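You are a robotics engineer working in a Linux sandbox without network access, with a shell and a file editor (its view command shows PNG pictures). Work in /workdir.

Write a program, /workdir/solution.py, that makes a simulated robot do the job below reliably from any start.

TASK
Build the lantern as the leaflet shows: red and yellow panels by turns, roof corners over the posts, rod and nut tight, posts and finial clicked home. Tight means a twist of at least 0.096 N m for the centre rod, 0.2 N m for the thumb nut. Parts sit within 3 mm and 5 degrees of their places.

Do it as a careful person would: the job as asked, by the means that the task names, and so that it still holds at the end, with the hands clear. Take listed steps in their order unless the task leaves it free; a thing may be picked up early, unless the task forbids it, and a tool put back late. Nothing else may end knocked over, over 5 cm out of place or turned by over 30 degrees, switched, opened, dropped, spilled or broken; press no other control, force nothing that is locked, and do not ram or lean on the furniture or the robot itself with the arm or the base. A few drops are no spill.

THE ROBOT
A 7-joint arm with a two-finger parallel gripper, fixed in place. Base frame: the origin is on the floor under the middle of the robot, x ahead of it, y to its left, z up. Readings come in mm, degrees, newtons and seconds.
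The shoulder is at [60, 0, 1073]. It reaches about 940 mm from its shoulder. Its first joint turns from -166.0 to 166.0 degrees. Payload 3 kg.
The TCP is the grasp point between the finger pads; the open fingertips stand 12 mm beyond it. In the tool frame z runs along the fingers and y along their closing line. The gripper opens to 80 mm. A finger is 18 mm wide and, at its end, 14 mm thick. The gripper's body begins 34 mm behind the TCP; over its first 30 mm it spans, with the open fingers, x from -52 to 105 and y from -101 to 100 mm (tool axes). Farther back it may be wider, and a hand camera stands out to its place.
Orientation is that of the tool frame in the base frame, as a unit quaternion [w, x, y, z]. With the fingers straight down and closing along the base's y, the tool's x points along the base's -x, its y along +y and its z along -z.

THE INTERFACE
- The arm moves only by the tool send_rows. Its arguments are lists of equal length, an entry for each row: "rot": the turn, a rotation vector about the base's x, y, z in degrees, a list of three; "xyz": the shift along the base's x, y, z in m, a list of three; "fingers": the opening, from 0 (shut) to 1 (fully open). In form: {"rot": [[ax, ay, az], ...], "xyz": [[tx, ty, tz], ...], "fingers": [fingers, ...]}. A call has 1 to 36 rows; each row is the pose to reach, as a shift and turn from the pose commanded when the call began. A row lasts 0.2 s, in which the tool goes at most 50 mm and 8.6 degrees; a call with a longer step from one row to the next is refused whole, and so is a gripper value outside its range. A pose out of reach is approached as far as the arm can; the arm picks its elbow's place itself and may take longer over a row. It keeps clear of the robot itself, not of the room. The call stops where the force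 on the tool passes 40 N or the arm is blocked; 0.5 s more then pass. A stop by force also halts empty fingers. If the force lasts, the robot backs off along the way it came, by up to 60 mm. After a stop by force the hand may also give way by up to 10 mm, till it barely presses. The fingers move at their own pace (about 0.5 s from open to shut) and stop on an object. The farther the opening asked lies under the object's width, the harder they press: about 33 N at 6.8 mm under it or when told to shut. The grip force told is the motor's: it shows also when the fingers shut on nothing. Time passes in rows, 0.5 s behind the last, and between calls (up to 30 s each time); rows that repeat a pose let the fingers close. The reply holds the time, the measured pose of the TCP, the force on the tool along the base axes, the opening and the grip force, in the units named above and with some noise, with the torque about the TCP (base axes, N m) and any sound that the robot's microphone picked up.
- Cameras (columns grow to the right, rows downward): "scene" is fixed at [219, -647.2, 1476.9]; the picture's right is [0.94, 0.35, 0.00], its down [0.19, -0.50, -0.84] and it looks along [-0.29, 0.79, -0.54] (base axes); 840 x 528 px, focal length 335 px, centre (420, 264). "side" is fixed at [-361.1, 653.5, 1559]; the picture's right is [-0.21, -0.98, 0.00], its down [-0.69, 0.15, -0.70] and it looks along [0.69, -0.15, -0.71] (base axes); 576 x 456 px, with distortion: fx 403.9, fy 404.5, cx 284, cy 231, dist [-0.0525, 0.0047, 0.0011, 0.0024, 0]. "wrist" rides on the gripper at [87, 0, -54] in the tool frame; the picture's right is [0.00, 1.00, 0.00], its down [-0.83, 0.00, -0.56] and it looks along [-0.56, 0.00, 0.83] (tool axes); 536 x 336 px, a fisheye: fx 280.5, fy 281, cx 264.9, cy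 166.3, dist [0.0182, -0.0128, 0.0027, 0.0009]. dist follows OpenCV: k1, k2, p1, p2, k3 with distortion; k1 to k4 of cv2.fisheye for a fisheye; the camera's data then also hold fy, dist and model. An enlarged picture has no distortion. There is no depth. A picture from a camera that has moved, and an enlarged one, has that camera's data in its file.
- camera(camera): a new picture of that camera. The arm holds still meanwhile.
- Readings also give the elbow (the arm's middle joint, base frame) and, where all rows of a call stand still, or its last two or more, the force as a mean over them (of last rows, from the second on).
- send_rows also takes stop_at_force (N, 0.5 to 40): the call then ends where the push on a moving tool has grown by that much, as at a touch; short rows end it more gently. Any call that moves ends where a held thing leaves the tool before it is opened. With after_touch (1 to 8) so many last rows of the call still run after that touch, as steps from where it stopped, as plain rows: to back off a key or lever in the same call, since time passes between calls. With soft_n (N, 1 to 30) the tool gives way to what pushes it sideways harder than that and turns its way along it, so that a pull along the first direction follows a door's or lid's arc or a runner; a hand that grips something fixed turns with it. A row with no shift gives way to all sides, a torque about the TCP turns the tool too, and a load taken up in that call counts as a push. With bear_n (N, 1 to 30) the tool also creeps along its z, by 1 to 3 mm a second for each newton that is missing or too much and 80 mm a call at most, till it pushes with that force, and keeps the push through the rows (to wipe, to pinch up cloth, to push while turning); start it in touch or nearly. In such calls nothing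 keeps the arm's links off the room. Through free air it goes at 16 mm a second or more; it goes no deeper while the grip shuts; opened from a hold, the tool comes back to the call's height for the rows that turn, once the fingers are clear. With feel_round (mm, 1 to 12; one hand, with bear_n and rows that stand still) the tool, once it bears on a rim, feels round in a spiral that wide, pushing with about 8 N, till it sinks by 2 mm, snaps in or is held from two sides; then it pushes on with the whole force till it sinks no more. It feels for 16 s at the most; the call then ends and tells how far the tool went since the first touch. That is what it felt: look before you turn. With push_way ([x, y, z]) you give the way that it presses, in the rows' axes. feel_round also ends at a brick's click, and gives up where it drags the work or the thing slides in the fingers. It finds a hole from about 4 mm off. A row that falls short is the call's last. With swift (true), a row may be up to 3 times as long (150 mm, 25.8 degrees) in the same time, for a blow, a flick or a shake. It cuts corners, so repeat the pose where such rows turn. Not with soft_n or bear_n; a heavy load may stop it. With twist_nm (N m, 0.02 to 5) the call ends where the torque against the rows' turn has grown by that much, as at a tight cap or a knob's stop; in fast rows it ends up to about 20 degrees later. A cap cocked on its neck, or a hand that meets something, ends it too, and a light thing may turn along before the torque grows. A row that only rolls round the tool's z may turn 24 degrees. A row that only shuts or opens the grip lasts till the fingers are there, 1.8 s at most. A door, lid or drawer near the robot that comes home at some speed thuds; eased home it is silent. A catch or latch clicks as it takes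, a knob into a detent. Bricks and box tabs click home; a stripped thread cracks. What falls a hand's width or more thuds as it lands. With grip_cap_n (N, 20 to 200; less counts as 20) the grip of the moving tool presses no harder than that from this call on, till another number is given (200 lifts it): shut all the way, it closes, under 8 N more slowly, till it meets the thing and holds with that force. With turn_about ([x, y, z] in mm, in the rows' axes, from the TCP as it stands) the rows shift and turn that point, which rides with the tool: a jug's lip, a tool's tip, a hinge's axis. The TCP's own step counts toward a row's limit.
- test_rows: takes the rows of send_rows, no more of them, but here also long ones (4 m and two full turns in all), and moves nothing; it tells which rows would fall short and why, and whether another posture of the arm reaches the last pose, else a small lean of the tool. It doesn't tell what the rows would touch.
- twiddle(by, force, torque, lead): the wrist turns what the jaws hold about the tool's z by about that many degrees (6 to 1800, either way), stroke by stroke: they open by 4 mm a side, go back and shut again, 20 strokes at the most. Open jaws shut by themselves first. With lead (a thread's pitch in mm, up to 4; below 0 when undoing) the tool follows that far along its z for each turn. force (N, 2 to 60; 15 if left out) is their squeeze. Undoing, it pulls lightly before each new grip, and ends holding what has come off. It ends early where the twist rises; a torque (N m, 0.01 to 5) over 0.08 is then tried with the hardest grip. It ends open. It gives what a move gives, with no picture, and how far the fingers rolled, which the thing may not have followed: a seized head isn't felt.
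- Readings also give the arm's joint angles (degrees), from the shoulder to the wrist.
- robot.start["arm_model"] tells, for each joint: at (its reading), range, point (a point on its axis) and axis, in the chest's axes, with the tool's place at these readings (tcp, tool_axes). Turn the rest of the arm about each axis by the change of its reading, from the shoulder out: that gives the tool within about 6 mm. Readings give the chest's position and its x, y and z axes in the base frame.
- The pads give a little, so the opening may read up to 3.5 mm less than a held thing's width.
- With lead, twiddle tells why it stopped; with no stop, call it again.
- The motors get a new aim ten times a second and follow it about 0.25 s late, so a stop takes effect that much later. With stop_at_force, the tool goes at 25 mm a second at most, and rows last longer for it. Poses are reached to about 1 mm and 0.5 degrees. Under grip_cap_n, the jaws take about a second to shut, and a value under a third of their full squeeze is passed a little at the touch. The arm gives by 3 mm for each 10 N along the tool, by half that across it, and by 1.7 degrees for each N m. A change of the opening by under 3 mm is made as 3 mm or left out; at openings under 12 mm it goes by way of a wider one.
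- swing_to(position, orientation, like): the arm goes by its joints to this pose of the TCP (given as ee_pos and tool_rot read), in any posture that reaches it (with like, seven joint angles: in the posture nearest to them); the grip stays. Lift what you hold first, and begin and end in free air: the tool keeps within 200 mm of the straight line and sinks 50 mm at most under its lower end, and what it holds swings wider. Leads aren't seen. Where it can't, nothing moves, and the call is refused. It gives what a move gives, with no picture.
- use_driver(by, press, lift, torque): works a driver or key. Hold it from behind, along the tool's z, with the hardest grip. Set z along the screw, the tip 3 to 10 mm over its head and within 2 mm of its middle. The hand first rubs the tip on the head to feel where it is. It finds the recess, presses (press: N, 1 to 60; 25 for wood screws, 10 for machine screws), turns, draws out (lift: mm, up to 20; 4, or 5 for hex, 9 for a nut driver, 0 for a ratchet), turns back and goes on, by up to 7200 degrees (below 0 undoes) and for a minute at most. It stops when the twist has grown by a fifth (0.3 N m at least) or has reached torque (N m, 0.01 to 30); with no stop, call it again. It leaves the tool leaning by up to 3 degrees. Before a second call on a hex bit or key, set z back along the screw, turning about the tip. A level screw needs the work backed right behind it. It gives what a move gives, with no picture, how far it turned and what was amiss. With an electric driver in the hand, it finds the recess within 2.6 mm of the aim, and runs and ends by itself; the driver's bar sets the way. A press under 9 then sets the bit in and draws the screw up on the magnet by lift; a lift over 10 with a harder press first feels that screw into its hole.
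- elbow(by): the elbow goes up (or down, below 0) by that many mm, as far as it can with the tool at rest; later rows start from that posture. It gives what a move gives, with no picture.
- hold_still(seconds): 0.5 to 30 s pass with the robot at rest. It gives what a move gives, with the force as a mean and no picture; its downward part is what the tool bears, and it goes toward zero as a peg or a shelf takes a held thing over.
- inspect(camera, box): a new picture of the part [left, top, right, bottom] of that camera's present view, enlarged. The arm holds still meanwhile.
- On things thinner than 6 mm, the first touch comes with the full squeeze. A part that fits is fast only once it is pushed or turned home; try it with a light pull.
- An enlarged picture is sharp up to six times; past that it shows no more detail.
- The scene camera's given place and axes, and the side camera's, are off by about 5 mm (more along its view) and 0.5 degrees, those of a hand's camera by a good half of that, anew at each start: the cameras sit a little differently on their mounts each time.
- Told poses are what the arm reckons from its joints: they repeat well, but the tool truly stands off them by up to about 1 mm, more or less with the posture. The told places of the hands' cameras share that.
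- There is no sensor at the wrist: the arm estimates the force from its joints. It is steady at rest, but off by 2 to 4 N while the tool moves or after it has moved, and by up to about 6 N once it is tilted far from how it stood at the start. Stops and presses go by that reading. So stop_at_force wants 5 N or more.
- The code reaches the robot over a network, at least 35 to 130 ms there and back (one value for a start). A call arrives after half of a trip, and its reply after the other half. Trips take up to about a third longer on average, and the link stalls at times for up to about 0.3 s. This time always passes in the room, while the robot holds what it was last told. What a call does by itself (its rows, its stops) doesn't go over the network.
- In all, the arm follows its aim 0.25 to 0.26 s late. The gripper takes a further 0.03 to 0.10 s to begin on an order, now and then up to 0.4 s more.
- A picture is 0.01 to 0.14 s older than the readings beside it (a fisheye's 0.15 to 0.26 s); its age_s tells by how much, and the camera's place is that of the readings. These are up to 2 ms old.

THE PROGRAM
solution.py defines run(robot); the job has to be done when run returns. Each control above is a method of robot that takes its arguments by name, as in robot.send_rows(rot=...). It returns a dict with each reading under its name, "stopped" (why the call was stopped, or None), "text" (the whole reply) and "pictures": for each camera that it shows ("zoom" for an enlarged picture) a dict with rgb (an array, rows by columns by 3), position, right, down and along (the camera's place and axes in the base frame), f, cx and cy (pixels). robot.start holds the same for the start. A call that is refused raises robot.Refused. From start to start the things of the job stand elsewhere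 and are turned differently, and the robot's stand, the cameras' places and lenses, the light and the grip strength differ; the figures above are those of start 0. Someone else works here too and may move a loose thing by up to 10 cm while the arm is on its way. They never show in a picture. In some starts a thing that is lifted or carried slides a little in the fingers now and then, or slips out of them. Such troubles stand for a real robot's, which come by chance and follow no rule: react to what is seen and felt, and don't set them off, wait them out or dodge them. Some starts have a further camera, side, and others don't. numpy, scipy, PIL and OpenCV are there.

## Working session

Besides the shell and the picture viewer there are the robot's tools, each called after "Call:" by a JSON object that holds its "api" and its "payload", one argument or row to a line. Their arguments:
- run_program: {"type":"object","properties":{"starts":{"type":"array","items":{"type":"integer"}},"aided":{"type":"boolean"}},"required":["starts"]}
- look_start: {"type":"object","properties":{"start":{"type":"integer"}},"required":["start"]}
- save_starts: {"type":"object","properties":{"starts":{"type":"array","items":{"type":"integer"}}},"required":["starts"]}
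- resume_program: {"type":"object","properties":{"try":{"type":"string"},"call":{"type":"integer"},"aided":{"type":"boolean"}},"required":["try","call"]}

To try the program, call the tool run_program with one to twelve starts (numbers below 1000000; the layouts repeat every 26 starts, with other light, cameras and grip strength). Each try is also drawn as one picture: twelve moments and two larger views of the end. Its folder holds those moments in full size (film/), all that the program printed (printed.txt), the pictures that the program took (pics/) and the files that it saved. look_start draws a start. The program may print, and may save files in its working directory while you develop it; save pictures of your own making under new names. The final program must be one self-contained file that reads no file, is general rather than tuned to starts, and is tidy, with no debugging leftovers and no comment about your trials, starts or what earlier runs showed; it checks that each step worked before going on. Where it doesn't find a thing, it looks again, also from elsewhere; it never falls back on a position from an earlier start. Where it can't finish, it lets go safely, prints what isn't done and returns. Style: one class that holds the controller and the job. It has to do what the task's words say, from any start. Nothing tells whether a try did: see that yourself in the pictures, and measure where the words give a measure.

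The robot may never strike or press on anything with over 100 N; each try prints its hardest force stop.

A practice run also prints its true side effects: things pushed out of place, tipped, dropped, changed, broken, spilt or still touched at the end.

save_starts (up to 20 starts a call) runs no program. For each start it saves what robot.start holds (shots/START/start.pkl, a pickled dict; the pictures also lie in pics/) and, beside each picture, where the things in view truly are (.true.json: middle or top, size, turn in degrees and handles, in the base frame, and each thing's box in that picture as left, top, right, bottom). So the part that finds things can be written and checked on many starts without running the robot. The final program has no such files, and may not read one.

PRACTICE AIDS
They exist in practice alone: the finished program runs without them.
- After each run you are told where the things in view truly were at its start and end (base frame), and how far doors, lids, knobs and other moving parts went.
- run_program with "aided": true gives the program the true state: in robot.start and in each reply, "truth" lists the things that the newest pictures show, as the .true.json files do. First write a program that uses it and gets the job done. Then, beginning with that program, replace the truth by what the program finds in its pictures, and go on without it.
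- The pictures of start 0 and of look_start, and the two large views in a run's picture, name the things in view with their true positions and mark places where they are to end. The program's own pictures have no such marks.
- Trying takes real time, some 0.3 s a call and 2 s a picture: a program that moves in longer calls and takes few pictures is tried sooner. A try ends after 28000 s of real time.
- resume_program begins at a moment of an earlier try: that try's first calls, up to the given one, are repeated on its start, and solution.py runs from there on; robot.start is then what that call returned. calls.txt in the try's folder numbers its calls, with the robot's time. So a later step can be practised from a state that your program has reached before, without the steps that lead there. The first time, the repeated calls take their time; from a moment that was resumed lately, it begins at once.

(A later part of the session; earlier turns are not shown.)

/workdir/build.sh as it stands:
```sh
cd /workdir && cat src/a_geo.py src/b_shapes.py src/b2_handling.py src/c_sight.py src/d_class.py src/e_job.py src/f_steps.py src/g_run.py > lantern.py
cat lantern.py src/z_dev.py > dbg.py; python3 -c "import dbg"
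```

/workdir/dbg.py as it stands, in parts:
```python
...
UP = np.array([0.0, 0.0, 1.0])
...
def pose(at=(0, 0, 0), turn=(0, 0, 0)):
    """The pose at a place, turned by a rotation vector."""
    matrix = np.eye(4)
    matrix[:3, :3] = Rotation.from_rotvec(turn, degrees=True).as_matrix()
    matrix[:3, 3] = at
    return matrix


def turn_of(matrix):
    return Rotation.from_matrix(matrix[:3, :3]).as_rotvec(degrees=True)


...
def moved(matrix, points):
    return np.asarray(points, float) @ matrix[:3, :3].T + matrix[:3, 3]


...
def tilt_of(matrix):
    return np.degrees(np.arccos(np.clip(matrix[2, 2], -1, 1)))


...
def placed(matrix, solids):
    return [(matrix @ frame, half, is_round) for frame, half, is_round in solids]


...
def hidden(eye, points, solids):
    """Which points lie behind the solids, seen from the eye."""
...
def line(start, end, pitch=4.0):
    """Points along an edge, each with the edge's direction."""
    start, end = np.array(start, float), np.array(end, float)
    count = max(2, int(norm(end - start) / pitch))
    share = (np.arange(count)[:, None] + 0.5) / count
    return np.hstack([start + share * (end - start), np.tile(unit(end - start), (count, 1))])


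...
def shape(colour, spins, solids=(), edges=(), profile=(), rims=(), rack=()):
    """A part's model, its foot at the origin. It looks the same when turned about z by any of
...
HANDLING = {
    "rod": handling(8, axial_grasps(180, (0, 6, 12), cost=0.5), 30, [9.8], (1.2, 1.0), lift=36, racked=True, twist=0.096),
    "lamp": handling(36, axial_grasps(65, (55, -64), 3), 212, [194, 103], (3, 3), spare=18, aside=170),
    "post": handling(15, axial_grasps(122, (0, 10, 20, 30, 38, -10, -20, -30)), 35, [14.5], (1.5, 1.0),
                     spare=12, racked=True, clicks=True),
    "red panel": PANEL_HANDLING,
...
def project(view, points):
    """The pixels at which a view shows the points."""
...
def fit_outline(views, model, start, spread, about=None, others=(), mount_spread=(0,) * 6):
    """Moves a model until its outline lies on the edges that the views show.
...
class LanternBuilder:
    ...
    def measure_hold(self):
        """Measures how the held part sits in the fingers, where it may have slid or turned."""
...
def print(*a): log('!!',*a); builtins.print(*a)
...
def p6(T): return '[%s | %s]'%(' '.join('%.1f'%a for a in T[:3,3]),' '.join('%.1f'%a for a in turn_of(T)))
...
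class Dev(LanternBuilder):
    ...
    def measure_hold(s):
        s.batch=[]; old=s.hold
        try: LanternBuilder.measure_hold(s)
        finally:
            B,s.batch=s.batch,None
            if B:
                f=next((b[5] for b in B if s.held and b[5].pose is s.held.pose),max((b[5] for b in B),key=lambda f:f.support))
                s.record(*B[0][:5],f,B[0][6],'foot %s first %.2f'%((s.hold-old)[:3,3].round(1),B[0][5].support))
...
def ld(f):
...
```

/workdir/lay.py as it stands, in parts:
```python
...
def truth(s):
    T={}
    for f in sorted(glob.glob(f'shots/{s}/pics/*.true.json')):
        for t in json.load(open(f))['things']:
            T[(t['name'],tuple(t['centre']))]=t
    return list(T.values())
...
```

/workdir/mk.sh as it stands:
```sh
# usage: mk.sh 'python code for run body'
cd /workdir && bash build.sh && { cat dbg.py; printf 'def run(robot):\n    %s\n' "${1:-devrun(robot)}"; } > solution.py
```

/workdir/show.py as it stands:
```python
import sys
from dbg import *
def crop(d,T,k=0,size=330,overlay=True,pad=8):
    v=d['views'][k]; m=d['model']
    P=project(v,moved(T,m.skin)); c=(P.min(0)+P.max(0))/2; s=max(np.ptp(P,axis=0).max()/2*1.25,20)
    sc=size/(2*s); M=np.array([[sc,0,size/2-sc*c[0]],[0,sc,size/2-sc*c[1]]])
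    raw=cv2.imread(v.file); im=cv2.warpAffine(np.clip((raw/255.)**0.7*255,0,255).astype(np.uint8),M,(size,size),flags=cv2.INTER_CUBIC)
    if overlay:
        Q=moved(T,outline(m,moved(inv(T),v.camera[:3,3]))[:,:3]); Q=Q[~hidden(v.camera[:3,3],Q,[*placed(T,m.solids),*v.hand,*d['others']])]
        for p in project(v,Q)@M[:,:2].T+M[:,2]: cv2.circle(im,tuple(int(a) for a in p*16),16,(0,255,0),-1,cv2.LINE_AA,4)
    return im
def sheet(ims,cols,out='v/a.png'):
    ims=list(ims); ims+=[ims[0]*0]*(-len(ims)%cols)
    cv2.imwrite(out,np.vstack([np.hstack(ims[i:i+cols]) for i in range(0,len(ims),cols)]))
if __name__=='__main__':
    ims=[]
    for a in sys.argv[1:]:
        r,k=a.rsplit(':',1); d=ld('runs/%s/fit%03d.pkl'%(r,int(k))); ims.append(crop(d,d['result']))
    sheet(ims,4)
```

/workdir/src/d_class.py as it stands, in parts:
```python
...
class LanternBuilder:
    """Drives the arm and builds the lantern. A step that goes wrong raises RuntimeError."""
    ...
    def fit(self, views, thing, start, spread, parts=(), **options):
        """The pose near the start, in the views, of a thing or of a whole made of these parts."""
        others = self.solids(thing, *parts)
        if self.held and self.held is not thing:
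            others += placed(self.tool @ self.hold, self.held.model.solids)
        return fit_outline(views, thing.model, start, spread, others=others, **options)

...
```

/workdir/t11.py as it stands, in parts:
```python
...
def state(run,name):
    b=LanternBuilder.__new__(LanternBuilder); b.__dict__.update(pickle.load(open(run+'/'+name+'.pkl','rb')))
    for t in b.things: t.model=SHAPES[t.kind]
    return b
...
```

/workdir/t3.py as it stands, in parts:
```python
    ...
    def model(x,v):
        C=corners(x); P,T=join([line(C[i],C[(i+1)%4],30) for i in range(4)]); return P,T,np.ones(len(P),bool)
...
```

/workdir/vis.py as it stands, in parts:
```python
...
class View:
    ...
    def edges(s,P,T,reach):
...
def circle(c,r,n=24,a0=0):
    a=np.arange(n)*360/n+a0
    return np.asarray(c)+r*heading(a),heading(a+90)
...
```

```bash
cd /workdir; cat > t13.py <<'E'
from t11 import *
from show import crop,sheet
run='runs/039_start42'; b=state(run,'step14'); ims=[]
TR={int(l.split()[0]):eval(l.split(' ',1)[1]) for l in open(run+'/truth.txt')}
for k in (92,94,96):
    d=ld(run+'/fit%03d.pkl'%k); V=d['views']; part=SimpleNamespace(kind=d['kind'],model=d['model'],pose=d['pose'],seat=None)
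    b.things=[t for t in b.things if t.seat is not None]; b.held=part; b.tool=V[0].tool; b.way=HANDLING[part.kind]; b.width=4
    if k==92: H=inv(b.tool)@d['pose']
    b.hold=H.copy(); it=iter(V); b.look_at=lambda *a:next(it); t=time.time()
    F=[]; b.fit=lambda *a,**o:(F.append(LanternBuilder.fit(b,*a,**o)),F[-1])[1]
    b.measure_hold(); c=moved(part.pose,part.model.middle)
    T=min((t for t in TR[V[0].n] if 'yellow' in t[0]),key=lambda t:norm(t[1]-c)); print(k,T,c,tilt_of(part.pose))
    F.sort(key=lambda f:-f.support); print([('%.2f'%f.support,(inv(b.tool)@f.pose@inv(H))[2,3].round()) for f in F[:8]])
    ims+=[crop(d,part.pose,0)]
sheet(ims,3)
E
python3 t13.py | sed 's/np.float64//g'; bash mk.sh 'devrun(robot,None,drops)'
```

```text
92 ('yellow panel', [457.0, 368.0, 1061.0], -137.0, 39) [ 460.04  371.46 1058.98] 46.505893211049866
[('0.92', (16.0)), ('0.86', (16.0)), ('0.84', (14.0)), ('0.80', (13.0)), ('0.80', (19.0)), ('0.78', (-7.0)), ('0.78', (-6.0)), ('0.77', (-4.0))]
94 ('yellow panel', [499.0, 344.0, 1062.0], -102.0, 40) [ 498.73  346.32 1053.63] 43.75579785352765
[('0.91', (21.0)), ('0.85', (16.0)), ('0.84', (8.0)), ('0.84', (22.0)), ('0.82', (9.0)), ('0.82', (7.0)), ('0.80', (14.0)), ('0.79', (26.0))]
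96 ('yellow panel', [435.0, 415.0, 1062.0], -172.0, 38) [ 438.42  415.46 1063.53] 42.30526540972869
[('0.92', (11.0)), ('0.89', (12.0)), ('0.88', (9.0)), ('0.80', (4.0)), ('0.78', (1.0)), ('0.63', (7.0)), ('0.59', (-1.0)), ('0.48', (5.0))]
```

View /workdir/v/a.png

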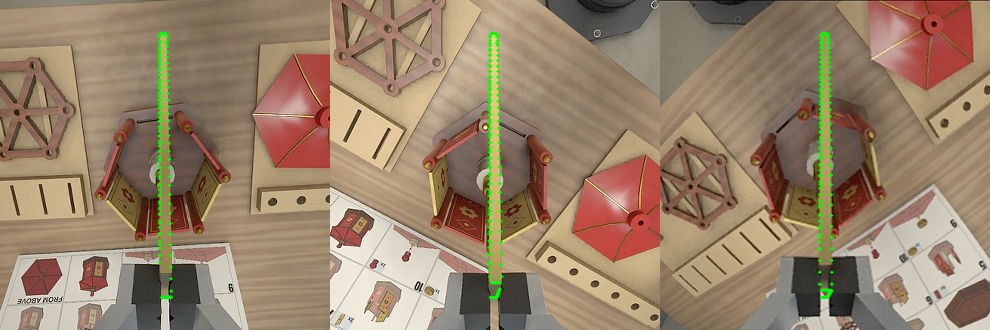

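```bash
cd /workdir; cat > t14.py <<'E'
from t11 import *
from show import crop,sheet
run='runs/039_start42'; ims=[]
TR={int(l.split()[0]):eval(l.split(' ',1)[1]) for l in open(run+'/truth.txt')}
d=ld(run+'/fit092.pkl'); V=d['views']; tool=V[0].tool; H=inv(tool)@d['pose']; m=d['model']
c=moved(d['pose'],m.middle); T=min((t for t in TR[V[0].n] if 'yellow' in t[0]),key=lambda t:norm(t[1]-c))
print('shift in tool',(T[1]-c)@tool[:3,:3],'in part',(T[1]-c)@d['pose'][:3,:3],tilt_of(d['pose']),p6(H))
P=pose(T[1]-c)@d['pose']
im=cv2.imread(V[0].file); print(im.shape)
out=[]
for pose_ in (None,P,d['pose']):
    a=cv2.resize(np.clip((im/255.)**0.7*255,0,255).astype(np.uint8),None,fx=1,fy=1)
    if pose_ is not None:
        for q in project(V[0],moved(pose_,[(x,0,z) for x in(-28,28) for z in (0,132)])): cv2.line(a,(int(q[0])-25,int(q[1])),(int(q[0])-8,int(q[1])),(0,255,0),1)
    w=a.shape[1]; out.append(a[:,w//2-70:w//2+70])
cv2.imwrite('v/a.png',cv2.resize(np.hstack(out),None,fx=1.8,fy=1.8,interpolation=cv2.INTER_CUBIC))
E
python3 t14.py
```

```text
shift in tool [ 7.35 -0.55 13.29] in part [ -1.24  -0.51 -15.14] 39.098625800131636 [38.8 -0.4 118.0 | 0.2 -155.7 -0.3]
(536, 536, 3)
```

View /workdir/v/a.png

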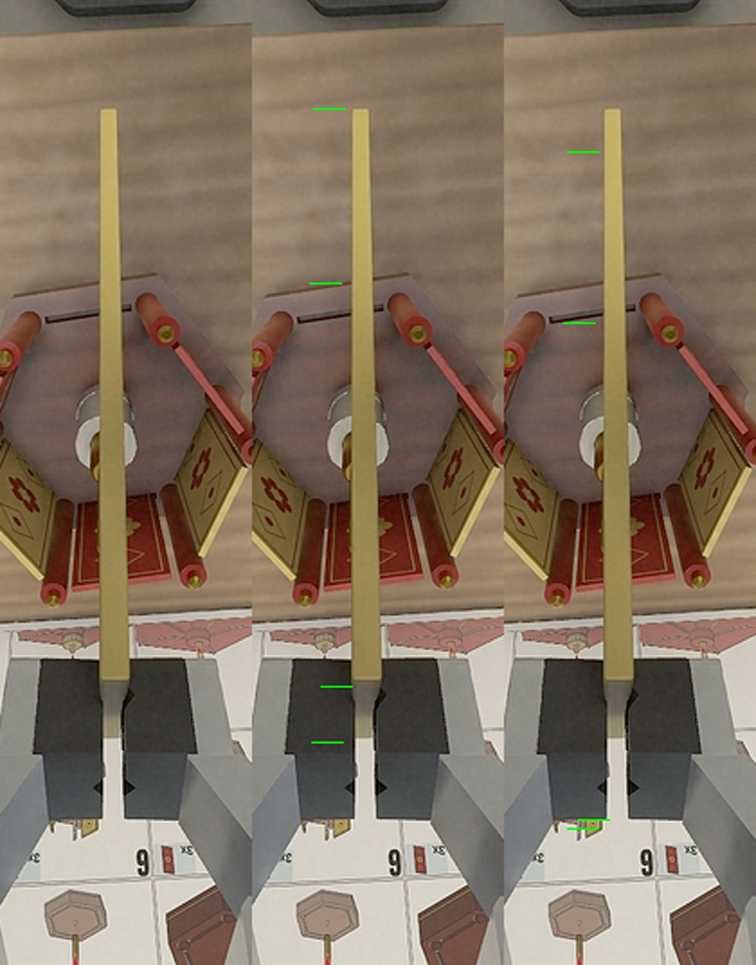

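Call:
{"api": "run_program", "payload": {
  "starts": [46,47,48,49],
  "aided": true
}}

```text
start 46: the program ran to its end; ended at 1912 s after 583 calls; force stops 0; side effects: nl finial is still touched; picture: runs/040_start46/film.png
truly, at the start (base frame, mm): lantern base middle [730.0, -39.0, 763.0], turned -3.0 degrees; red panel middle [772.0, -224.0, 814.0], turned -179.0 degrees; yellow panel middle [774.0, -374.0, 814.0], turned -179.0 degrees; red panel middle [773.0, -274.0, 814.0], turned -179.0 degrees; yellow panel middle [775.0, -424.0, 814.0], turned -179.0 degrees; red panel middle [774.0, -324.0, 814.0], turned -179.0 degrees; yellow panel middle [776.0, -474.0, 814.0], turned -179.0 degrees; tube lamp middle [699.0, -428.0, 785.0], turned 0.0 degrees; spoked top frame middle [623.0, -291.0, 760.0], turned -89.0 degrees; lantern roof middle [647.0, 198.0, 772.0], turned -87.0 degrees; centre rod middle [703.0, 357.0, 848.0], turned 3.0 degrees; thumb nut middle [576.0, -426.0, 754.0], turned 145.0 degrees; roof finial middle [576.0, 332.0, 759.0], turned 95.0 degrees; corner post middle [787.0, 371.0, 820.0], turned 3.0 degrees; corner post middle [790.0, 322.0, 820.0], turned 3.0 degrees; corner post middle [793.0, 272.0, 820.0], turned 3.0 degrees
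truly, at the end (base frame, mm): lantern base middle [730.0, -40.0, 763.0], turned -3.0 degrees; red panel middle [601.0, -191.0, 768.0], turned 178.0 degrees; yellow panel middle [581.0, -28.0, 742.0], turned -3.0 degrees; red panel middle [773.0, -274.0, 814.0], turned -179.0 degrees; yellow panel middle [775.0, -420.0, 814.0], turned -179.0 degrees; red panel middle [774.0, -324.0, 814.0], turned -179.0 degrees; yellow panel middle [776.0, -474.0, 814.0], turned -179.0 degrees; tube lamp middle [707.0, -300.0, 783.0], turned -78.0 degrees; spoked top frame middle [623.0, -291.0, 760.0], turned -89.0 degrees; lantern roof middle [647.0, 198.0, 772.0], turned -87.0 degrees; centre rod middle [782.0, 85.0, 755.0], turned 54.0 degrees; thumb nut middle [576.0, -426.0, 754.0], turned 145.0 degrees; roof finial middle [572.0, 332.0, 789.0], turned 163.0 degrees; corner post middle [787.0, 372.0, 820.0], turned 3.0 degrees; corner post middle [790.0, 322.0, 820.0], turned 3.0 degrees; corner post middle [793.0, 272.0, 820.0], turned 3.0 degrees
in, as the arm finds no way to take the rod.
GAVE UP the rod could not be fitted
Trying again, as the lamp slipped out of the fingers.
Trying again, as the arm finds no way to take the lamp.
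Trying again, as the arm finds no way to take the lamp.
Trying again, as the arm finds no way to take the lamp.
Trying again, as the arm finds no way to take the lamp.
Trying again, as the arm finds no way to take the lamp.
GAVE UP the lamp could not be fitted
Trying again, as the post slipped out of the fingers.
Trying again, as the arm finds no way to take the post.
Trying again, as the arm finds no way to take the post.
Trying again, as the arm finds no way to take the post.
Trying again, as the arm finds no way to take the post.
Trying again, as the arm finds no way to take the post.
GAVE UP the post could not be fitted
Trying again, as the red panel slipped out of the fingers.
Trying again, as the arm finds no way to take the red panel.
Trying again, as the arm finds no way to take the red panel.
Trying again, as the arm finds no way to take the red panel.
Trying again, as the arm finds no way to take the red panel.
Trying again, as the arm finds no way to take the red panel.
GAVE UP the red panel could not be fitted
Trying again, as the arm finds no way to take the post.
Trying again, as the arm finds no way to take the post.
Trying again, as the arm finds no way to take the post.
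Trying again, as the arm finds no way to take the post.
Trying again, as the arm finds no way to take the post.
Trying again, as the arm finds no way to take the post.
GAVE UP the post could not be fitted
Trying again, as the yellow panel slipped out of the fingers.
Trying again, as the fingers met something at the yellow panel.
Trying again, as the yellow panel was not found.
Trying again, as the yellow panel was not found.
Trying again, as the yellow panel was not found.
Trying again, as the yellow panel was not found.
GAVE UP the yellow panel could not be fitted
File "solution.py", line 205, in shape
    points = skin(solids, 7)
  File "solution.py", line 129, in skin
    return np.vstack(points)
           ~~~~~~~~~^^^^^^^^
    return _nx.concatenate(arrs, 0, dtype=dtype, casting=casting)
           ~~~~~~~~~~~~~~~^^^^^^^^^^^^^^^^^^^^^^^^^^^^^^^^^^^^^^^
ValueError: need at least one array to concatenate

step 7 real 2873 s sim 1911.8

start 47: the program ran to its end; ended at 2936 s after 890 calls; force stops 0; side effects: nl crown was dropped, not set down; nl light was dropped, not set down; nl roof was dropped, not set down; nl stem was dropped, not set down; picture: runs/040_start47/film.png
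truly, at the start (base frame, mm): lantern base middle [462.0, 411.0, 763.0], turned -114.0 degrees; red panel middle [614.0, 300.0, 814.0], turned -135.0 degrees; yellow panel middle [721.0, 194.0, 814.0], turned -135.0 degrees; red panel middle [649.0, 265.0, 814.0], turned -135.0 degrees; yellow panel middle [756.0, 159.0, 814.0], turned -135.0 degrees; red panel middle [685.0, 229.0, 814.0], turned -135.0 degrees; yellow panel middle [792.0, 124.0, 814.0], turned -135.0 degrees; tube lamp middle [711.0, 90.0, 785.0], turned -68.0 degrees; spoked top frame middle [555.0, 147.0, 760.0], turned -45.0 degrees; lantern roof middle [198.0, 495.0, 772.0], turned -45.0 degrees; centre rod middle [134.0, 651.0, 848.0], turned 45.0 degrees; thumb nut middle [607.0, -35.0, 754.0], turned 101.0 degrees; roof finial middle [89.0, 579.0, 759.0], turned -142.0 degrees; corner post middle [187.0, 718.0, 820.0], turned 45.0 degrees; corner post middle [223.0, 682.0, 820.0], turned 45.0 degrees; corner post middle [258.0, 647.0, 820.0], turned 45.0 degrees
truly, at the end (base frame, mm): lantern base middle [462.0, 411.0, 763.0], turned -115.0 degrees; red panel middle [584.0, 395.0, 742.0], turned 166.0 degrees; yellow panel middle [456.0, 478.0, 822.0], turned -175.0 degrees; red panel middle [661.0, 250.0, 814.0], turned -135.0 degrees; yellow panel middle [770.0, 140.0, 814.0], turned -135.0 degrees; red panel middle [696.0, 214.0, 814.0], turned -135.0 degrees; yellow panel middle [806.0, 105.0, 814.0], turned -135.0 degrees; tube lamp middle [706.0, 90.0, 765.0], turned 137.0 degrees; spoked top frame middle [544.0, 190.0, 758.0], turned -31.0 degrees; lantern roof middle [198.0, 495.0, 772.0], turned -44.0 degrees; centre rod middle [462.0, 411.0, 874.0], turned 118.0 degrees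; thumb nut middle [601.0, 68.0, 754.0], turned -168.0 degrees; roof finial middle [348.0, 663.0, 751.0], turned 6.0 degrees; corner post middle [187.0, 718.0, 820.0], turned 45.0 degrees; corner post middle [223.0, 682.0, 820.0], turned 45.0 degrees; corner post middle [258.0, 647.0, 820.0], turned 45.0 degrees
Trying again, as the rod slipped out of the fingers.
Trying again, as the lamp slipped out of the fingers.
Trying again, as the lamp was not found.
Trying again, as the lamp was not found.
Trying again, as the lamp was not found.
Trying again, as the arm finds no way to take the lamp.
Trying again, as the arm finds no way to take the lamp.
GAVE UP the lamp could not be fitted
Trying again, as the post slipped out of the fingers.
Trying again, as the arm finds no way to take the post.
Trying again, as the arm finds no way to take the post.
Trying again, as the arm finds no way to take the post.
Trying again, as the arm finds no way to take the post.
Trying again, as the arm finds no way to take the post.
GAVE UP the post could not be fitted
Trying again, as the red panel slipped out of the fingers.
Trying again, as the red panel was not found.
Trying again, as the red panel was not found.
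Trying again, as the red panel was not found.
Trying again, as the red panel was not found.
Trying again, as the red panel was not found.
GAVE UP the red panel could not be fitted
Trying again, as the arm finds no way to take the post.
Trying again, as the arm finds no way to take the post.
Trying again, as the arm finds no way to take the post.
Trying again, as the arm finds no way to take the post.
Trying again, as the arm finds no way to take the post.
Trying again, as the arm finds no way to take the post.
GAVE UP the post could not be fitted
Trying again, as the yellow panel slipped out of the fingers.
GAVE UP the finial was not found
REGAINED nut
REGAINED frame
REGAINED roof
DONE
step 10 real 4339 s sim 2936.1

start 48: the program ran to its end; ended at 2269 s after 718 calls; force stops 0; side effects: nl finial is still touched; picture: runs/040_start48/film.png
truly, at the start (base frame, mm): lantern base middle [451.0, 398.0, 763.0], turned -56.0 degrees; red panel middle [640.0, 322.0, 814.0], turned -135.0 degrees; yellow panel middle [746.0, 216.0, 814.0], turned -135.0 degrees; red panel middle [675.0, 286.0, 814.0], turned -135.0 degrees; yellow panel middle [781.0, 180.0, 814.0], turned -135.0 degrees; red panel middle [711.0, 251.0, 814.0], turned -135.0 degrees; yellow panel middle [817.0, 145.0, 814.0], turned -135.0 degrees; tube lamp middle [751.0, 93.0, 785.0], turned -137.0 degrees; spoked top frame middle [580.0, 170.0, 760.0], turned -45.0 degrees; lantern roof middle [233.0, 530.0, 772.0], turned -45.0 degrees; centre rod middle [170.0, 686.0, 848.0], turned 45.0 degrees; thumb nut middle [669.0, 82.0, 754.0], turned 13.0 degrees; roof finial middle [103.0, 606.0, 759.0], turned -142.0 degrees; corner post middle [223.0, 753.0, 820.0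], turned 45.0 degrees; corner post middle [258.0, 718.0, 820.0], turned 45.0 degrees; corner post middle [293.0, 682.0, 820.0], turned 45.0 degrees
truly, at the end (base frame, mm): lantern base middle [451.0, 398.0, 763.0], turned -56.0 degrees; red panel middle [655.0, 306.0, 826.0], turned -135.0 degrees; yellow panel middle [446.0, 465.0, 822.0], turned -176.0 degrees; red panel middle [675.0, 287.0, 814.0], turned -135.0 degrees; yellow panel middle [781.0, 180.0, 814.0], turned -135.0 degrees; red panel middle [711.0, 251.0, 814.0], turned -135.0 degrees; yellow panel middle [817.0, 145.0, 814.0], turned -135.0 degrees; tube lamp middle [646.0, 199.0, 782.0], turned -24.0 degrees; spoked top frame middle [580.0, 170.0, 760.0], turned -45.0 degrees; lantern roof middle [233.0, 530.0, 772.0], turned -45.0 degrees; centre rod middle [241.0, 749.0, 779.0], turned -78.0 degrees; thumb nut middle [669.0, 82.0, 754.0], turned 13.0 degrees; roof finial middle [99.0, 609.0, 789.0], turned 152.0 degrees; corner post middle [222.0, 753.0, 820.0], turned 42.0 degrees; corner post middle [258.0, 718.0, 820.0], turned 45.0 degrees; corner post middle [294.0, 682.0, 820.0], turned 45.0 degrees
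Trying again, as the rod slipped out of the fingers.
Trying again, as the arm finds no way to take the rod.
Trying again, as the arm finds no way to take the rod.
Trying again, as the arm finds no way to take the rod.
Trying again, as the arm finds no way to take the rod.
Trying again, as the arm finds no way to take the rod.
GAVE UP the rod could not be fitted
Trying again, as the lamp slipped out of the fingers.
Trying again, as the lamp slipped out of the fingers.
Trying again, as the lamp was not found.
Trying again, as the arm finds no way to take the lamp.
Trying again, as the arm finds no way to take the lamp.
Trying again, as the arm finds no way to take the lamp.
GAVE UP the lamp could not be fitted
Trying again, as the post slipped out of the fingers.
Trying again, as the red panel slipped out of the fingers.
Trying again, as the red panel was not found.
Trying again, as the red panel was not found.
Trying again, as the red panel was not found.
Trying again, as the red panel was not found.
Trying again, as the red panel was not found.
GAVE UP the red panel could not be fitted
Trying again, as the post slipped out of the fingers.
Trying again, as the yellow panel slipped out of the fingers.
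Trying again, as the yellow panel was not found.
File "solution.py", line 205, in shape
    points = skin(solids, 7)
  File "solution.py", line 129, in skin
    return np.vstack(points)
           ~~~~~~~~~^^^^^^^^
    return _nx.concatenate(arrs, 0, dtype=dtype, casting=casting)
           ~~~~~~~~~~~~~~~^^^^^^^^^^^^^^^^^^^^^^^^^^^^^^^^^^^^^^^
ValueError: need at least one array to concatenate

step 7 real 3566 s sim 2269.2

start 49: the program ran to its end; ended at 2504 s after 810 calls; force stops 0; side effects: none; picture: runs/040_start49/film.png
truly, at the start (base frame, mm): lantern base middle [525.0, 367.0, 763.0], turned -29.0 degrees; red panel middle [658.0, 266.0, 814.0], turned -134.0 degrees; yellow panel middle [765.0, 161.0, 814.0], turned -134.0 degrees; red panel middle [694.0, 231.0, 814.0], turned -134.0 degrees; yellow panel middle [801.0, 127.0, 814.0], turned -134.0 degrees; red panel middle [729.0, 196.0, 814.0], turned -134.0 degrees; yellow panel middle [837.0, 92.0, 814.0], turned -134.0 degrees; tube lamp middle [739.0, 27.0, 785.0], turned -44.0 degrees; spoked top frame middle [600.0, 113.0, 760.0], turned -44.0 degrees; lantern roof middle [244.0, 477.0, 772.0], turned -46.0 degrees; centre rod middle [184.0, 634.0, 848.0], turned 44.0 degrees; thumb nut middle [778.0, 67.0, 754.0], turned 42.0 degrees; roof finial middle [125.0, 561.0, 759.0], turned -131.0 degrees; corner post middle [239.0, 700.0, 820.0], turned 44.0 degrees; corner post middle [273.0, 664.0, 820.0], turned 44.0 degrees; corner post middle [308.0, 628.0, 820.0], turned 44.0 degrees
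truly, at the end (base frame, mm): lantern base middle [525.0, 367.0, 763.0], turned -29.0 degrees; red panel middle [673.0, 365.0, 759.0], turned -136.0 degrees; yellow panel middle [765.0, 161.0, 814.0], turned -134.0 degrees; red panel middle [691.0, 234.0, 814.0], turned -134.0 degrees; yellow panel middle [804.0, 124.0, 814.0], turned -134.0 degrees; red panel middle [729.0, 196.0, 814.0], turned -134.0 degrees; yellow panel middle [837.0, 92.0, 814.0], turned -134.0 degrees; tube lamp middle [682.0, 286.0, 785.0], turned -47.0 degrees; spoked top frame middle [616.0, 124.0, 760.0], turned -2.0 degrees; lantern roof middle [243.0, 478.0, 772.0], turned -55.0 degrees; centre rod middle [525.0, 367.0, 874.0], turned 141.0 degrees; thumb nut middle [778.0, 67.0, 754.0], turned 42.0 degrees; roof finial middle [563.0, 498.0, 751.0], turned -127.0 degrees; corner post middle [238.0, 700.0, 820.0], turned 44.0 degrees; corner post middle [273.0, 664.0, 820.0], turned 44.0 degrees; corner post middle [307.0, 628.0, 820.0], turned 44.0 degrees
Trying again, as the rod slipped out of the fingers.
Trying again, as the lamp slipped out of the fingers.
Trying again, as the arm finds no way to take the lamp.
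Trying again, as the lamp was not found.
Trying again, as the arm finds no way to take the lamp.
Trying again, as the arm finds no way to take the lamp.
Trying again, as the arm finds no way to take the lamp.
GAVE UP the lamp could not be fitted
Trying again, as the post slipped out of the fingers.
Trying again, as the red panel slipped out of the fingers.
Trying again, as the red panel was not found.
Trying again, as the red panel was not found.
Trying again, as the red panel was not found.
Trying again, as the red panel was not found.
Trying again, as the red panel was not found.
GAVE UP the red panel could not be fitted
Trying again, as the post slipped out of the fingers.
Trying again, as the yellow panel slipped out of the fingers.
Trying again, as the fingers met something at the yellow panel.
Trying again, as the fingers met something at the yellow panel.
Trying again, as the fingers met something at the yellow panel.
Trying again, as the fingers met something at the yellow panel.
Trying again, as the fingers met something at the yellow panel.
GAVE UP the yellow panel could not be fitted
GAVE UP the arm finds no way to take the finial
GAVE UP the arm finds no way to take the nut
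REGAINED frame
REGAINED roof
DONE
step 10 real 3821 s sim 2504.4
```

```bash
cd /workdir
for s in 46 47 48 49; do echo "=== $s"; awk '/^--- step/{print; n=0} /DEV DROP/{print} /settle/{if(n++<2)print} /plan/{if(m!=$2 $3)print; m=$2 $3} /put down|GAVE|REGAIN/{print}' runs/040_start$s/log.txt | sed 's/ d \[[^]]*\]//; s/seen [0-9.]* //; s/ of [0-9. ]*true/ true/; s/  */ /g; s/ at \[.*//' | cut -c1-120 | grep -v "^ plan.* pick"; done
```

```text
=== 46
--- step 1 rod
!! DEV DROP rod from [643.9 2.4 950.8 | 0.1 13.2 1.8]
 fit24 #51 rod q=0.63 settle 0 true-fit [ 23.6 -19.4 -3.1] tilt 97/96.5 yaw 57
 plan rod NONE tests 0 0.0s
 fit27 #59 rod q=0.65 settle 0 true-fit [ 14.7 -12.6 -0.5] tilt 97/95.3 yaw 57
!! GAVE UP the rod could not be fitted
--- step 2 lamp
 fit39 #85 lamp q=0.89 settle 0 true-fit [-0.2 -0.3 1.4] tilt 0/0.0 yaw 0
!! DEV DROP lamp from [630.3 -277.3 987.5 | 8.2 49.6 12.6]
 fit48 #114 lamp q=0.82 settle 1 true-fit [0. 0.1 0.8] tilt 87/87.6 yaw -78
 plan lamp NONE tests 0 0.0s
!! GAVE UP the lamp could not be fitted
--- step 3 post
!! DEV DROP post from [667.4 -17.5 1007.9 | 1.0 13.3 2.6]
 fit80 #199 post q=0.73 settle 1 true-fit [-29.8 251.5 76.9] tilt 0/88.5 yaw 3
 plan post NONE tests 0 0.1s
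 fit83 #205 post q=0.62 settle 0 true-fit [-34.3 257.5 76.9] tilt 0/97.2 yaw 3
!! GAVE UP the post could not be fitted
--- step 4 red panel
!! DEV DROP red panel from [700.8 -132.6 1004.6 | 3.6 17.3 -0.9]
 fit100 #252 red panel q=0.82 settle 0 true-fit [0.6 0.7 1.6] tilt 90/89.9 yaw 178
 fit103 #260 red panel q=0.88 settle 0 true-fit [0.6 0.6 1.7] tilt 90/89.9 yaw 178
!! GAVE UP the red panel could not be fitted
--- step 5 post
 plan post NONE tests 0 0.1s
 fit115 #284 post q=0.90 settle 0 true-fit [-27.9 251.9 74.1] tilt 0/90.0 yaw 3
 fit118 #290 post q=0.60 settle 0 true-fit [-33.9 257.5 73.2] tilt 0/99.3 yaw 3
!! GAVE UP the post could not be fitted
--- step 6 yellow panel
!! DEV DROP yellow panel from [762.2 -342.8 1002.3 | 1.5 3.0 0.3]
 fit142 #355 yellow panel q=0.82 settle 0 true-fit [-0. 0.3 1.9] tilt 25/25.3 yaw -179
 fit146 #367 yellow panel q=0.86 settle 0 true-fit [0. 0. 2.1] tilt 17/17.2 yaw -179
 put down #383 [582.4 14.2 739.1 | 0.0 0.0 -3.4] [76. 1. 91.]
!! GAVE UP the yellow panel could not be fitted
--- step 7 finial
 fit205 #576 finial q=0.75 settle 0 true-fit [0.3 0.2 1.5] tilt 81/82.9 yaw 162
=== 47
--- step 1 rod
!! DEV DROP rod from [159.8 621.4 946.9 | -0.8 1.6 100.7]
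 fit22 #50 rod q=0.82 settle 0 true-fit [ 0.2 0.6 -0.4] tilt 0/0.1 yaw 45
--- step 2 lamp
 fit31 #107 lamp q=0.84 settle 0 true-fit [ 0.3 -0.8 -0.3] tilt 0/0.0 yaw -68
!! DEV DROP lamp from [545.0 187.3 1027.1 | -19.1 52.7 39.0]
 fit93 #311 lamp q=0.86 settle 1 true-fit [0.3 0.1 0.7] tilt 75/75.2 yaw 167
 plan lamp NONE tests 0 0.1s
!! GAVE UP the lamp could not be fitted
--- step 3 post
!! DEV DROP post from [391.9 422.7 921.6 | -3.7 9.5 62.8]
 fit105 #351 post q=0.82 settle 0 true-fit [-178.2 96.7 72.5] tilt 0/90.1 yaw 45
 plan post NONE tests 0 0.1s
 fit108 #357 post q=0.91 settle 0 true-fit [-178.1 96.7 72.6] tilt 0/90.0 yaw 45
!! GAVE UP the post could not be fitted
--- step 4 red panel
!! DEV DROP red panel from [511.7 356.8 917.7 | 2.9 -10.8 45.0]
!! GAVE UP the red panel could not be fitted
--- step 5 post
 plan post NONE tests 0 0.1s
 fit191 #630 post q=0.92 settle 0 true-fit [-177.9 96.7 72.5] tilt 0/90.0 yaw 45
 fit194 #636 post q=0.86 settle 0 true-fit [-177.9 97.1 71.9] tilt 0/90.0 yaw 45
!! GAVE UP the post could not be fitted
--- step 6 yellow panel
!! DEV DROP yellow panel from [720.8 195.8 927.4 | -0.1 0.3 45.7]
 fit209 #677 yellow panel q=0.92 settle 0 true-fit [ 0.1 -0.8 0.5] tilt 0/0.0 yaw -134
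--- step 7 finial
 fit216 #709 finial q=0.81 settle 1 true-fit [ 0.1 -0.1 0.9] tilt 81/80.9 yaw 151
!! DEV DROP finial from [385.1 412.3 1061.8 | -27.9 69.6 38.6]
!! GAVE UP the finial was not found
--- step 8 nut
 fit231 #771 nut q=0.74 settle 0 true-fit [ 0.2 -0.3 0.1] tilt 0/0.1 yaw 101
!! DEV DROP nut from [544.0 139.6 909.4 | -0.1 6.4 27.3]
 fit239 #798 nut q=0.75 settle 3 true-fit [ 0.3 -0.6 0.2] tilt 0/0.9 yaw 108
 put down #809 [565.9 81.7 764.5 | 0.7 0.4 0.2] [ 1. 1. -9.]
!! REGAINED nut
--- step 9 frame
 fit244 #815 frame q=0.91 settle 0 true-fit [ 0.1 -0.2 0.3] tilt 0/0.1 yaw -45
!! DEV DROP frame from [546.4 216.3 1006.6 | -4.1 9.4 35.3]
 fit253 #845 frame q=0.86 settle 0 true-fit [-0.3 -0.5 0.5] tilt 8/8.3 yaw -31
 put down #856 [542.7 189.7 752.7 | -7.2 -4.3 28.9] [-8. -3. 6.]
!! REGAINED frame
--- step 10 roof
 fit258 #862 roof q=0.98 settle 0 true-fit [0.5 0.3 0.3] tilt 0/0.1 yaw -45
!! DEV DROP roof from [208.4 512.5 1073.7 | -0.8 2.7 69.1]
 fit262 #879 roof q=0.96 settle 0 true-fit [0.1 0.1 0.5] tilt 0/0.1 yaw -45
 put down #890 [198.1 494.7 747.5 | 0.1 0.0 75.4] [-0. 0. 1.]
!! REGAINED roof
=== 48
--- step 1 rod
!! DEV DROP rod from [190.8 653.2 947.1 | -0.5 1.2 100.6]
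 fit24 #50 rod q=0.80 settle 1 true-fit [0.1 0.1 0.4] tilt 95/95.3 yaw -78
 plan rod NONE tests 0 0.0s
 fit27 #56 rod q=0.80 settle 0 true-fit [-0.3 -0.5 1.2] tilt 95/95.2 yaw -78
!! GAVE UP the rod could not be fitted
--- step 2 lamp
 fit39 #82 lamp q=0.81 settle 0 true-fit [ 0.6 -0.1 0.3] tilt 0/0.1 yaw -137
 fit43 #97 lamp q=0.85 settle 0 true-fit [0.1 0.2 0.5] tilt 0/0.1 yaw -132
!! DEV DROP lamp from [527.7 185.3 1051.7 | -21.3 58.1 41.8]
 plan lamp NONE tests 0 0.1s
!! GAVE UP the lamp could not be fitted
--- step 3 post
!! DEV DROP post from [398.2 370.5 1008.1 | -5.0 12.5 51.2]
 fit87 #235 post q=0.80 settle 0 true-fit [-121.9 172.9 72.8] tilt 0/90.2 yaw 45
 plan post NONE tests 0 0.1s
 put down #249 [377.9 259.0 739.8 | 0.0 0.0 60.5] [ 26. -58. 24.]
 fit91 #253 post q=0.76 settle 1 true-fit [-86.4 420.2 9.4] tilt 0/1.7 yaw 45
--- step 4 red panel
!! DEV DROP red panel from [638.9 321.8 965.0 | -0.1 0.2 44.8]
!! GAVE UP the red panel could not be fitted
--- step 5 post
!! DEV DROP post from [363.8 611.7 891.2 | -0.1 0.1 89.9]
 fit172 #547 post q=0.89 settle 0 true-fit [-70.5 70.4 0.3] tilt 0/0.1 yaw 45
--- step 6 yellow panel
!! DEV DROP yellow panel from [711.7 225.5 1002.5 | 0.2 3.5 44.2]
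 fit204 #679 yellow panel q=0.72 settle 0 true-fit [0. 0.4 0.9] tilt 5/5.2 yaw -135
--- step 7 finial
 fit212 #711 finial q=0.77 settle 5 true-fit [0.2 0.9 0.2] tilt 81/80.7 yaw 152
=== 49
--- step 1 rod
!! DEV DROP rod from [210.4 604.1 947.4 | -0.8 1.1 99.7]
 fit24 #50 rod q=0.77 settle 0 true-fit [ 0.4 -0.9 -0.1] tilt 28/28.1 yaw 61
--- step 2 lamp
 fit33 #97 lamp q=0.84 settle 0 true-fit [ 0.3 -0.7 0.3] tilt 0/0.1 yaw -44
!! DEV DROP lamp from [567.6 147.3 1051.2 | -18.6 57.8 30.7]
 fit42 #126 lamp q=0.76 settle 1 true-fit [ 1. -0.4 -0.3] tilt 93/92.4 yaw -43
 plan lamp NONE tests 0 0.1s
!! GAVE UP the lamp could not be fitted
--- step 3 post
!! DEV DROP post from [410.1 519.5 928.5 | -0.2 0.1 88.6]
 fit81 #241 post q=0.83 settle 0 true-fit [-101.7 107.8 -0.1] tilt 0/0.4 yaw 44
--- step 4 red panel
!! DEV DROP red panel from [424.1 288.8 1031.8 | -15.4 45.1 36.1]
!! GAVE UP the red panel could not be fitted
--- step 5 post
!! DEV DROP post from [386.1 529.8 1005.3 | -0.7 1.8 83.3]
 fit165 #548 post q=0.86 settle 0 true-fit [-67.2 72. -0.2] tilt 0/0.1 yaw 44
--- step 6 yellow panel
!! DEV DROP yellow panel from [763.7 162.4 1002.9 | 0.2 0.2 45.8]
 fit183 #618 yellow panel q=0.79 settle 0 true-fit [-0.7 -0.4 0.4] tilt 25/25.1 yaw -134
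 fit187 #630 yellow panel q=0.80 settle 0 true-fit [-0.1 -0.5 0.3] tilt 25/25.1 yaw -134
!! GAVE UP the yellow panel could not be fitted
--- step 7 finial
 fit202 #678 finial q=0.79 settle 1 true-fit [ 1. -0.1 0.3] tilt 81/81.5 yaw 163
!! DEV DROP finial from [358.1 418.7 992.1 | -27.2 72.1 36.9]
 fit211 #711 finial q=0.67 settle 5 true-fit [ 0.8 -1. 0.4] tilt 81/81.2 yaw -127
 plan finial NONE tests 0 0.6s
!! GAVE UP the arm finds no way to take the finial
--- step 8 nut
 fit213 #717 nut q=0.67 settle 0 true-fit [ 0.8 -0.8 -0.6] tilt 0/0.0 yaw 42
 plan nut NONE tests 0 0.1s
 fit215 #721 nut q=0.64 settle 0 true-fit [ 0.9 -0.9 -0.5] tilt 0/0.0 yaw 42
!! GAVE UP the arm finds no way to take the nut
--- step 9 frame
 fit220 #735 frame q=0.86 settle 0 true-fit [ 0.8 -1.3 0.2] tilt 0/0.2 yaw -44
!! DEV DROP frame from [582.9 160.8 1111.8 | -4.2 6.8 0.5]
 fit227 #764 frame q=0.88 settle 0 true-fit [ 0.4 -0.5 0.4] tilt 0/0.3 yaw -3
 put down #775 [615.7 125.7 754.5 | 0.0 0.3 -62.5] [ 0. 0. -71.]
!! REGAINED frame
--- step 10 roof
 fit232 #782 roof q=0.96 settle 0 true-fit [ 1. -0.6 -0. ] tilt 0/0.1 yaw -46
!! DEV DROP roof from [242.1 477.6 925.1 | 0.2 -0.1 73.6]
 fit236 #799 roof q=0.95 settle 0 true-fit [ 1.1 -0.5 0.1] tilt 0/0.1 yaw -54
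 put down #810 [241.9 478.2 747.9 | 0.1 -0.0 65.9] [-0. 0. 33.]
!! REGAINED roof
```

```bash
cd /workdir; cat > t15.py <<'E'
from t11 import *
from show import sheet
ims=[]
for a in sys.argv[1:]:
    r,k=a.rsplit(':',1); d=ld('runs/%s/fit%03d.pkl'%(r,int(k))); v=d['views'][0]; im=cv2.imread(v.file); im=np.clip((im/255.)**0.7*255,0,255).astype(np.uint8)
    s=330/max(im.shape[:2]); im=cv2.resize(im,None,fx=s,fy=s,interpolation=cv2.INTER_AREA); o=np.zeros((330,330,3),np.uint8); o[:im.shape[0],:im.shape[1]]=im
    cv2.putText(o,a[4:],(4,18),0,0.5,(0,255,255),1); ims.append(o)
sheet(ims,4)
E
python3 t15.py 040_start46:24 040_start46:48 040_start46:80 040_start46:100 040_start47:93 040_start47:105 040_start48:24 040_start49:42 040_start49:183 040_start49:211 040_start49:213 040_start46:142
```

```text
(no output)
```

View /workdir/v/a.png

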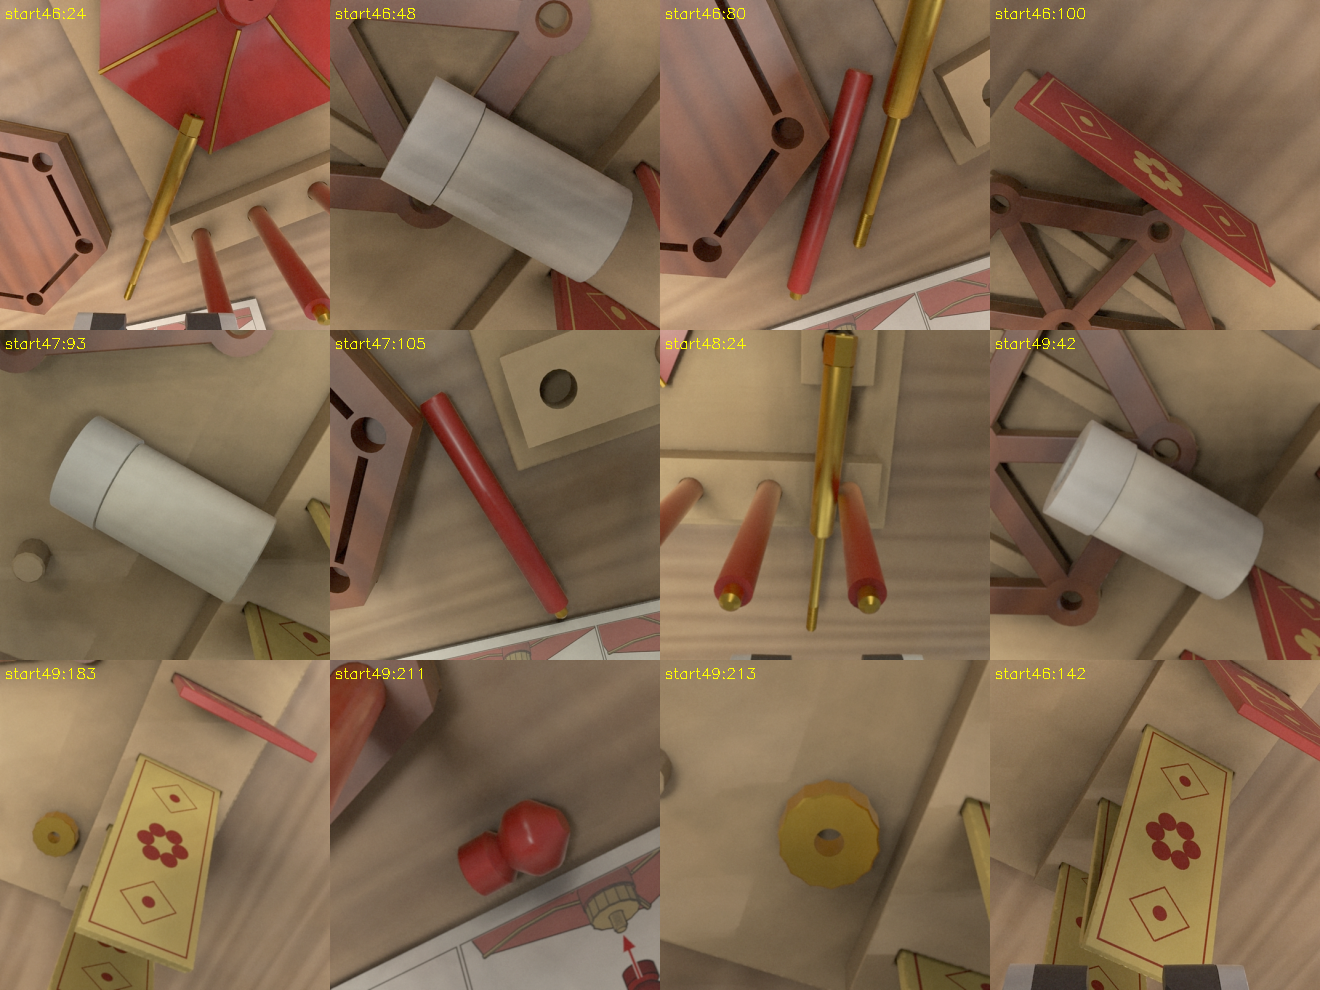

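```bash
cd /workdir; f(){ W=130 ./lg $1 $2 | grep -E "^ search|DROP|Trying" | head -$3 | sed 's/true-fit//; s/ | [^]]*\]/]/; s/ yaw [-0-9]*//'; }; f 040_start47 2 16; echo; f 040_start48 2 18 | tail -14; echo; f 040_start47 7 12
```

```text
 search30 #107 lamp 0.65 [710.7 90.8 748.0]  [ 0.3 -0.8 -0.3] tilt 0/0.0 0.2s
!! DEV DROP lamp from [545.0 187.3 1027.1]
!! Trying again, as the lamp slipped out of the fingers.
 search34 #124 lamp 00 None 0s
 search35 #124 lamp 00 None 0.1s
 search36 #130 lamp 0.12 [658.3 112.5 747.9]  [ 24.7 9.5 -10.1] tilt 75/0.0 1.1s
 search37 #130 lamp 0.29 [699.7 151.4 799.3]  [ 11.1 -5.8 -16.7] tilt 75/101.7 7.0s
 search38 #136 lamp 0.10 [681.3 121.2 747.5]  [ 1.7 0.8 -9.8] tilt 75/0.0 0.3s
 search39 #136 lamp 0.31 [707.5 147.2 781.8]  [1.1 0.7 0.8] tilt 75/101.8 5.2s
 search40 #142 lamp 0.33 [728.8 457.7 747.8]  [ -45.8 -335.7 -10.1] tilt 75/0.0 2.5s
 search41 #142 lamp 0.36 [677.2 104.0 755.2]  [ 24.4 8.6 -11.1] tilt 75/34.0 7.6s
 search42 #148 lamp 0.16 [717.7 454.0 747.9]  [ -34.7 -332. -10.2] tilt 75/0.0 0.2s
 search43 #148 lamp 0.19 [743.6 477.5 769.6]  [ -34.4 -332.1 -7.1] tilt 75/70.4 5.3s
 search44 #159 lamp 0.49 [442.9 726.6 747.6]  [ 240.1 -604.6 -9.9] tilt 75/0.0 3.5s
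 search45 #159 lamp 0.33 [757.7 493.7 993.7]  [-103.6 -390.8 -204.9] tilt 75/111.7 11.0s
 search46 #165 lamp 07 [439.5 721.4 748.4]  [ 243.5 -599.4 -10.7] tilt 75/0.0 0.2s

!! Trying again, as the lamp slipped out of the fingers.
 search46 #116 lamp 00 None 0s
 search47 #116 lamp 00 None 0.1s
 search48 #122 lamp 0.18 [660.1 214.8 748.3]  [-14.1 -15.8 -3.5] tilt 92/0.0 0.6s
 search49 #122 lamp 0.54 [663.8 230.7 779.4]  [0.4 0.8 1. ] tilt 92/87.5 5.6s
 search50 #128 lamp 0.10 [647.7 204.3 747.1]  [-1.7 -5.3 -2.4] tilt 92/0.0 0.2s
 search51 #128 lamp 0.32 [663.6 231.5 783.9]  [ 0.3 0.1 -1.6] tilt 92/90.4 4.4s
 search52 #134 lamp 0.28 [789.0 366.2 747.9]  [-143. -167.2 -3.1] tilt 92/0.0 2.3s
 search53 #134 lamp 0.52 [662.3 229.7 779.5]  [1.4 2. 0.6] tilt 92/87.0 6.7s
 search54 #140 lamp 09 [647.6 203.7 747.5]  [-1.6 -4.7 -2.8] tilt 92/0.0 0.2s
 search55 #140 lamp 0.37 [662.7 231.4 779.5]  [1.3 0.2 1.1] tilt 92/88.0 5.0s
 search56 #150 lamp 0.29 [567.3 685.3 747.6]  [ 78.7 -486.3 -2.8] tilt 92/0.0 3.3s
 search57 #150 lamp 0.47 [1168.5 753.5 835.0]  [-499.7 -528.2 -66.4] tilt 92/69.0 8.4s
 search58 #156 lamp 00 None 0.1s

 search215 #709 finial 0.63 [73.7 571.1 756.3]  [ 0.1 -0. 0.7] tilt 81/83.0 2.3s
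!! DEV DROP finial from [385.1 412.3 1061.8]
 search218 #724 finial 00 None 0s
 search219 #724 finial 07 [397.1 436.2 767.2]  [-44.5 229.9 -31.7] tilt 81/19.8 3.1s
 search220 #730 finial 0.17 [413.7 502.5 747.6]  [-57.6 172.3 -4.9] tilt 81/60.0 3.3s
 search221 #730 finial 0.23 [487.3 328.8 934.4]  [-132.4 337.1 -198.1] tilt 81/27.1 5.2s
 search222 #736 finial 00 None 0.1s
 search223 #736 finial 0.13 [507.7 337.3 889.5]  [-147. 334.4 -132.6] tilt 81/110.7 4.7s
 search224 #742 finial 0.59 [344.7 675.7 748.0]  [ 2.6 1.6 -5.2] tilt 81/60.0 4.3s
 search225 #748 finial 0.37 [346.2 675.7 748.1]  [-0.1 1.4 -5.4] tilt 81/60.0 3.1s
 search226 #748 finial 0.40 [347.8 672.1 730.3]  [ 2.1 -6.2 4.6] tilt 81/12.2 4.6s
 search227 #758 finial 0.69 [352.9 643.7 754.7]  [ 3.3 5.1 -5.8] tilt 81/83.0 11.2s
```

```bash
cd /workdir; cat > t14.py <<'E'
from t11 import *
run='runs/039_start42'; out=[]
TR={int(l.split()[0]):eval(l.split(' ',1)[1]) for l in open(run+'/truth.txt')}
for k in (92,94,96):
    d=ld(run+'/fit%03d.pkl'%k); V=d['views']; tool=V[0].tool; m=d['model']
    if k==92: H=inv(tool)@d['pose']
    N=tool@H; c=moved(N,m.middle); T=min((t for t in TR[V[0].n] if 'yellow' in t[0]),key=lambda t:norm(t[1]-c)); print(k,'true',((T[1]-c)@N[:3,:3]).round(1))
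    for s in (7,14,21):
      row=[]
      for a in (0,5):
        f=fit_outline(V,m,tool@pose(turn=(0,a,0))@H@pose(-s*UP),(1.5,.4,3,.3,2,.3),about=tool,others=[]); D=inv(N)@f.pose
        row.append('%.2f %s %.1f'%(f.support,(moved(D,m.middle)-m.middle).round(1),turn_of(D)[1]))
        if k==92 and s==14:
            v=V[0]; im=np.clip((cv2.imread(v.file)/255.)**0.7*255,0,255).astype(np.uint8); im=cv2.resize(im,None,fx=4,fy=4,interpolation=cv2.INTER_CUBIC)
            Q=moved(f.pose,m.edges[:,:3]); Q=Q[~hidden(v.camera[:3,3],Q,[*placed(f.pose,m.solids),*v.hand])]
            for p in project(v,Q): cv2.circle(im,tuple(int(a) for a in (p+0.5)*4),2,(0,255,0),-1)
            out.append(im[1400:1750,950:1200])
      print('  ',s,*row,sep='   ')
cv2.imwrite('v/a.png',np.hstack(out))
E
python3 t14.py
```

```text
92 true [ -1.2  -0.5 -15.1]Traceback (most recent call last):
  File "/workdir/t14.py", line 18, in <module>
    print('  ',s,*row,sep='   ')
    ~~~~~^^^^^^^^^^^^^^^^^^^^^^^
TypeError: print() got an unexpected keyword argument 'sep'
```

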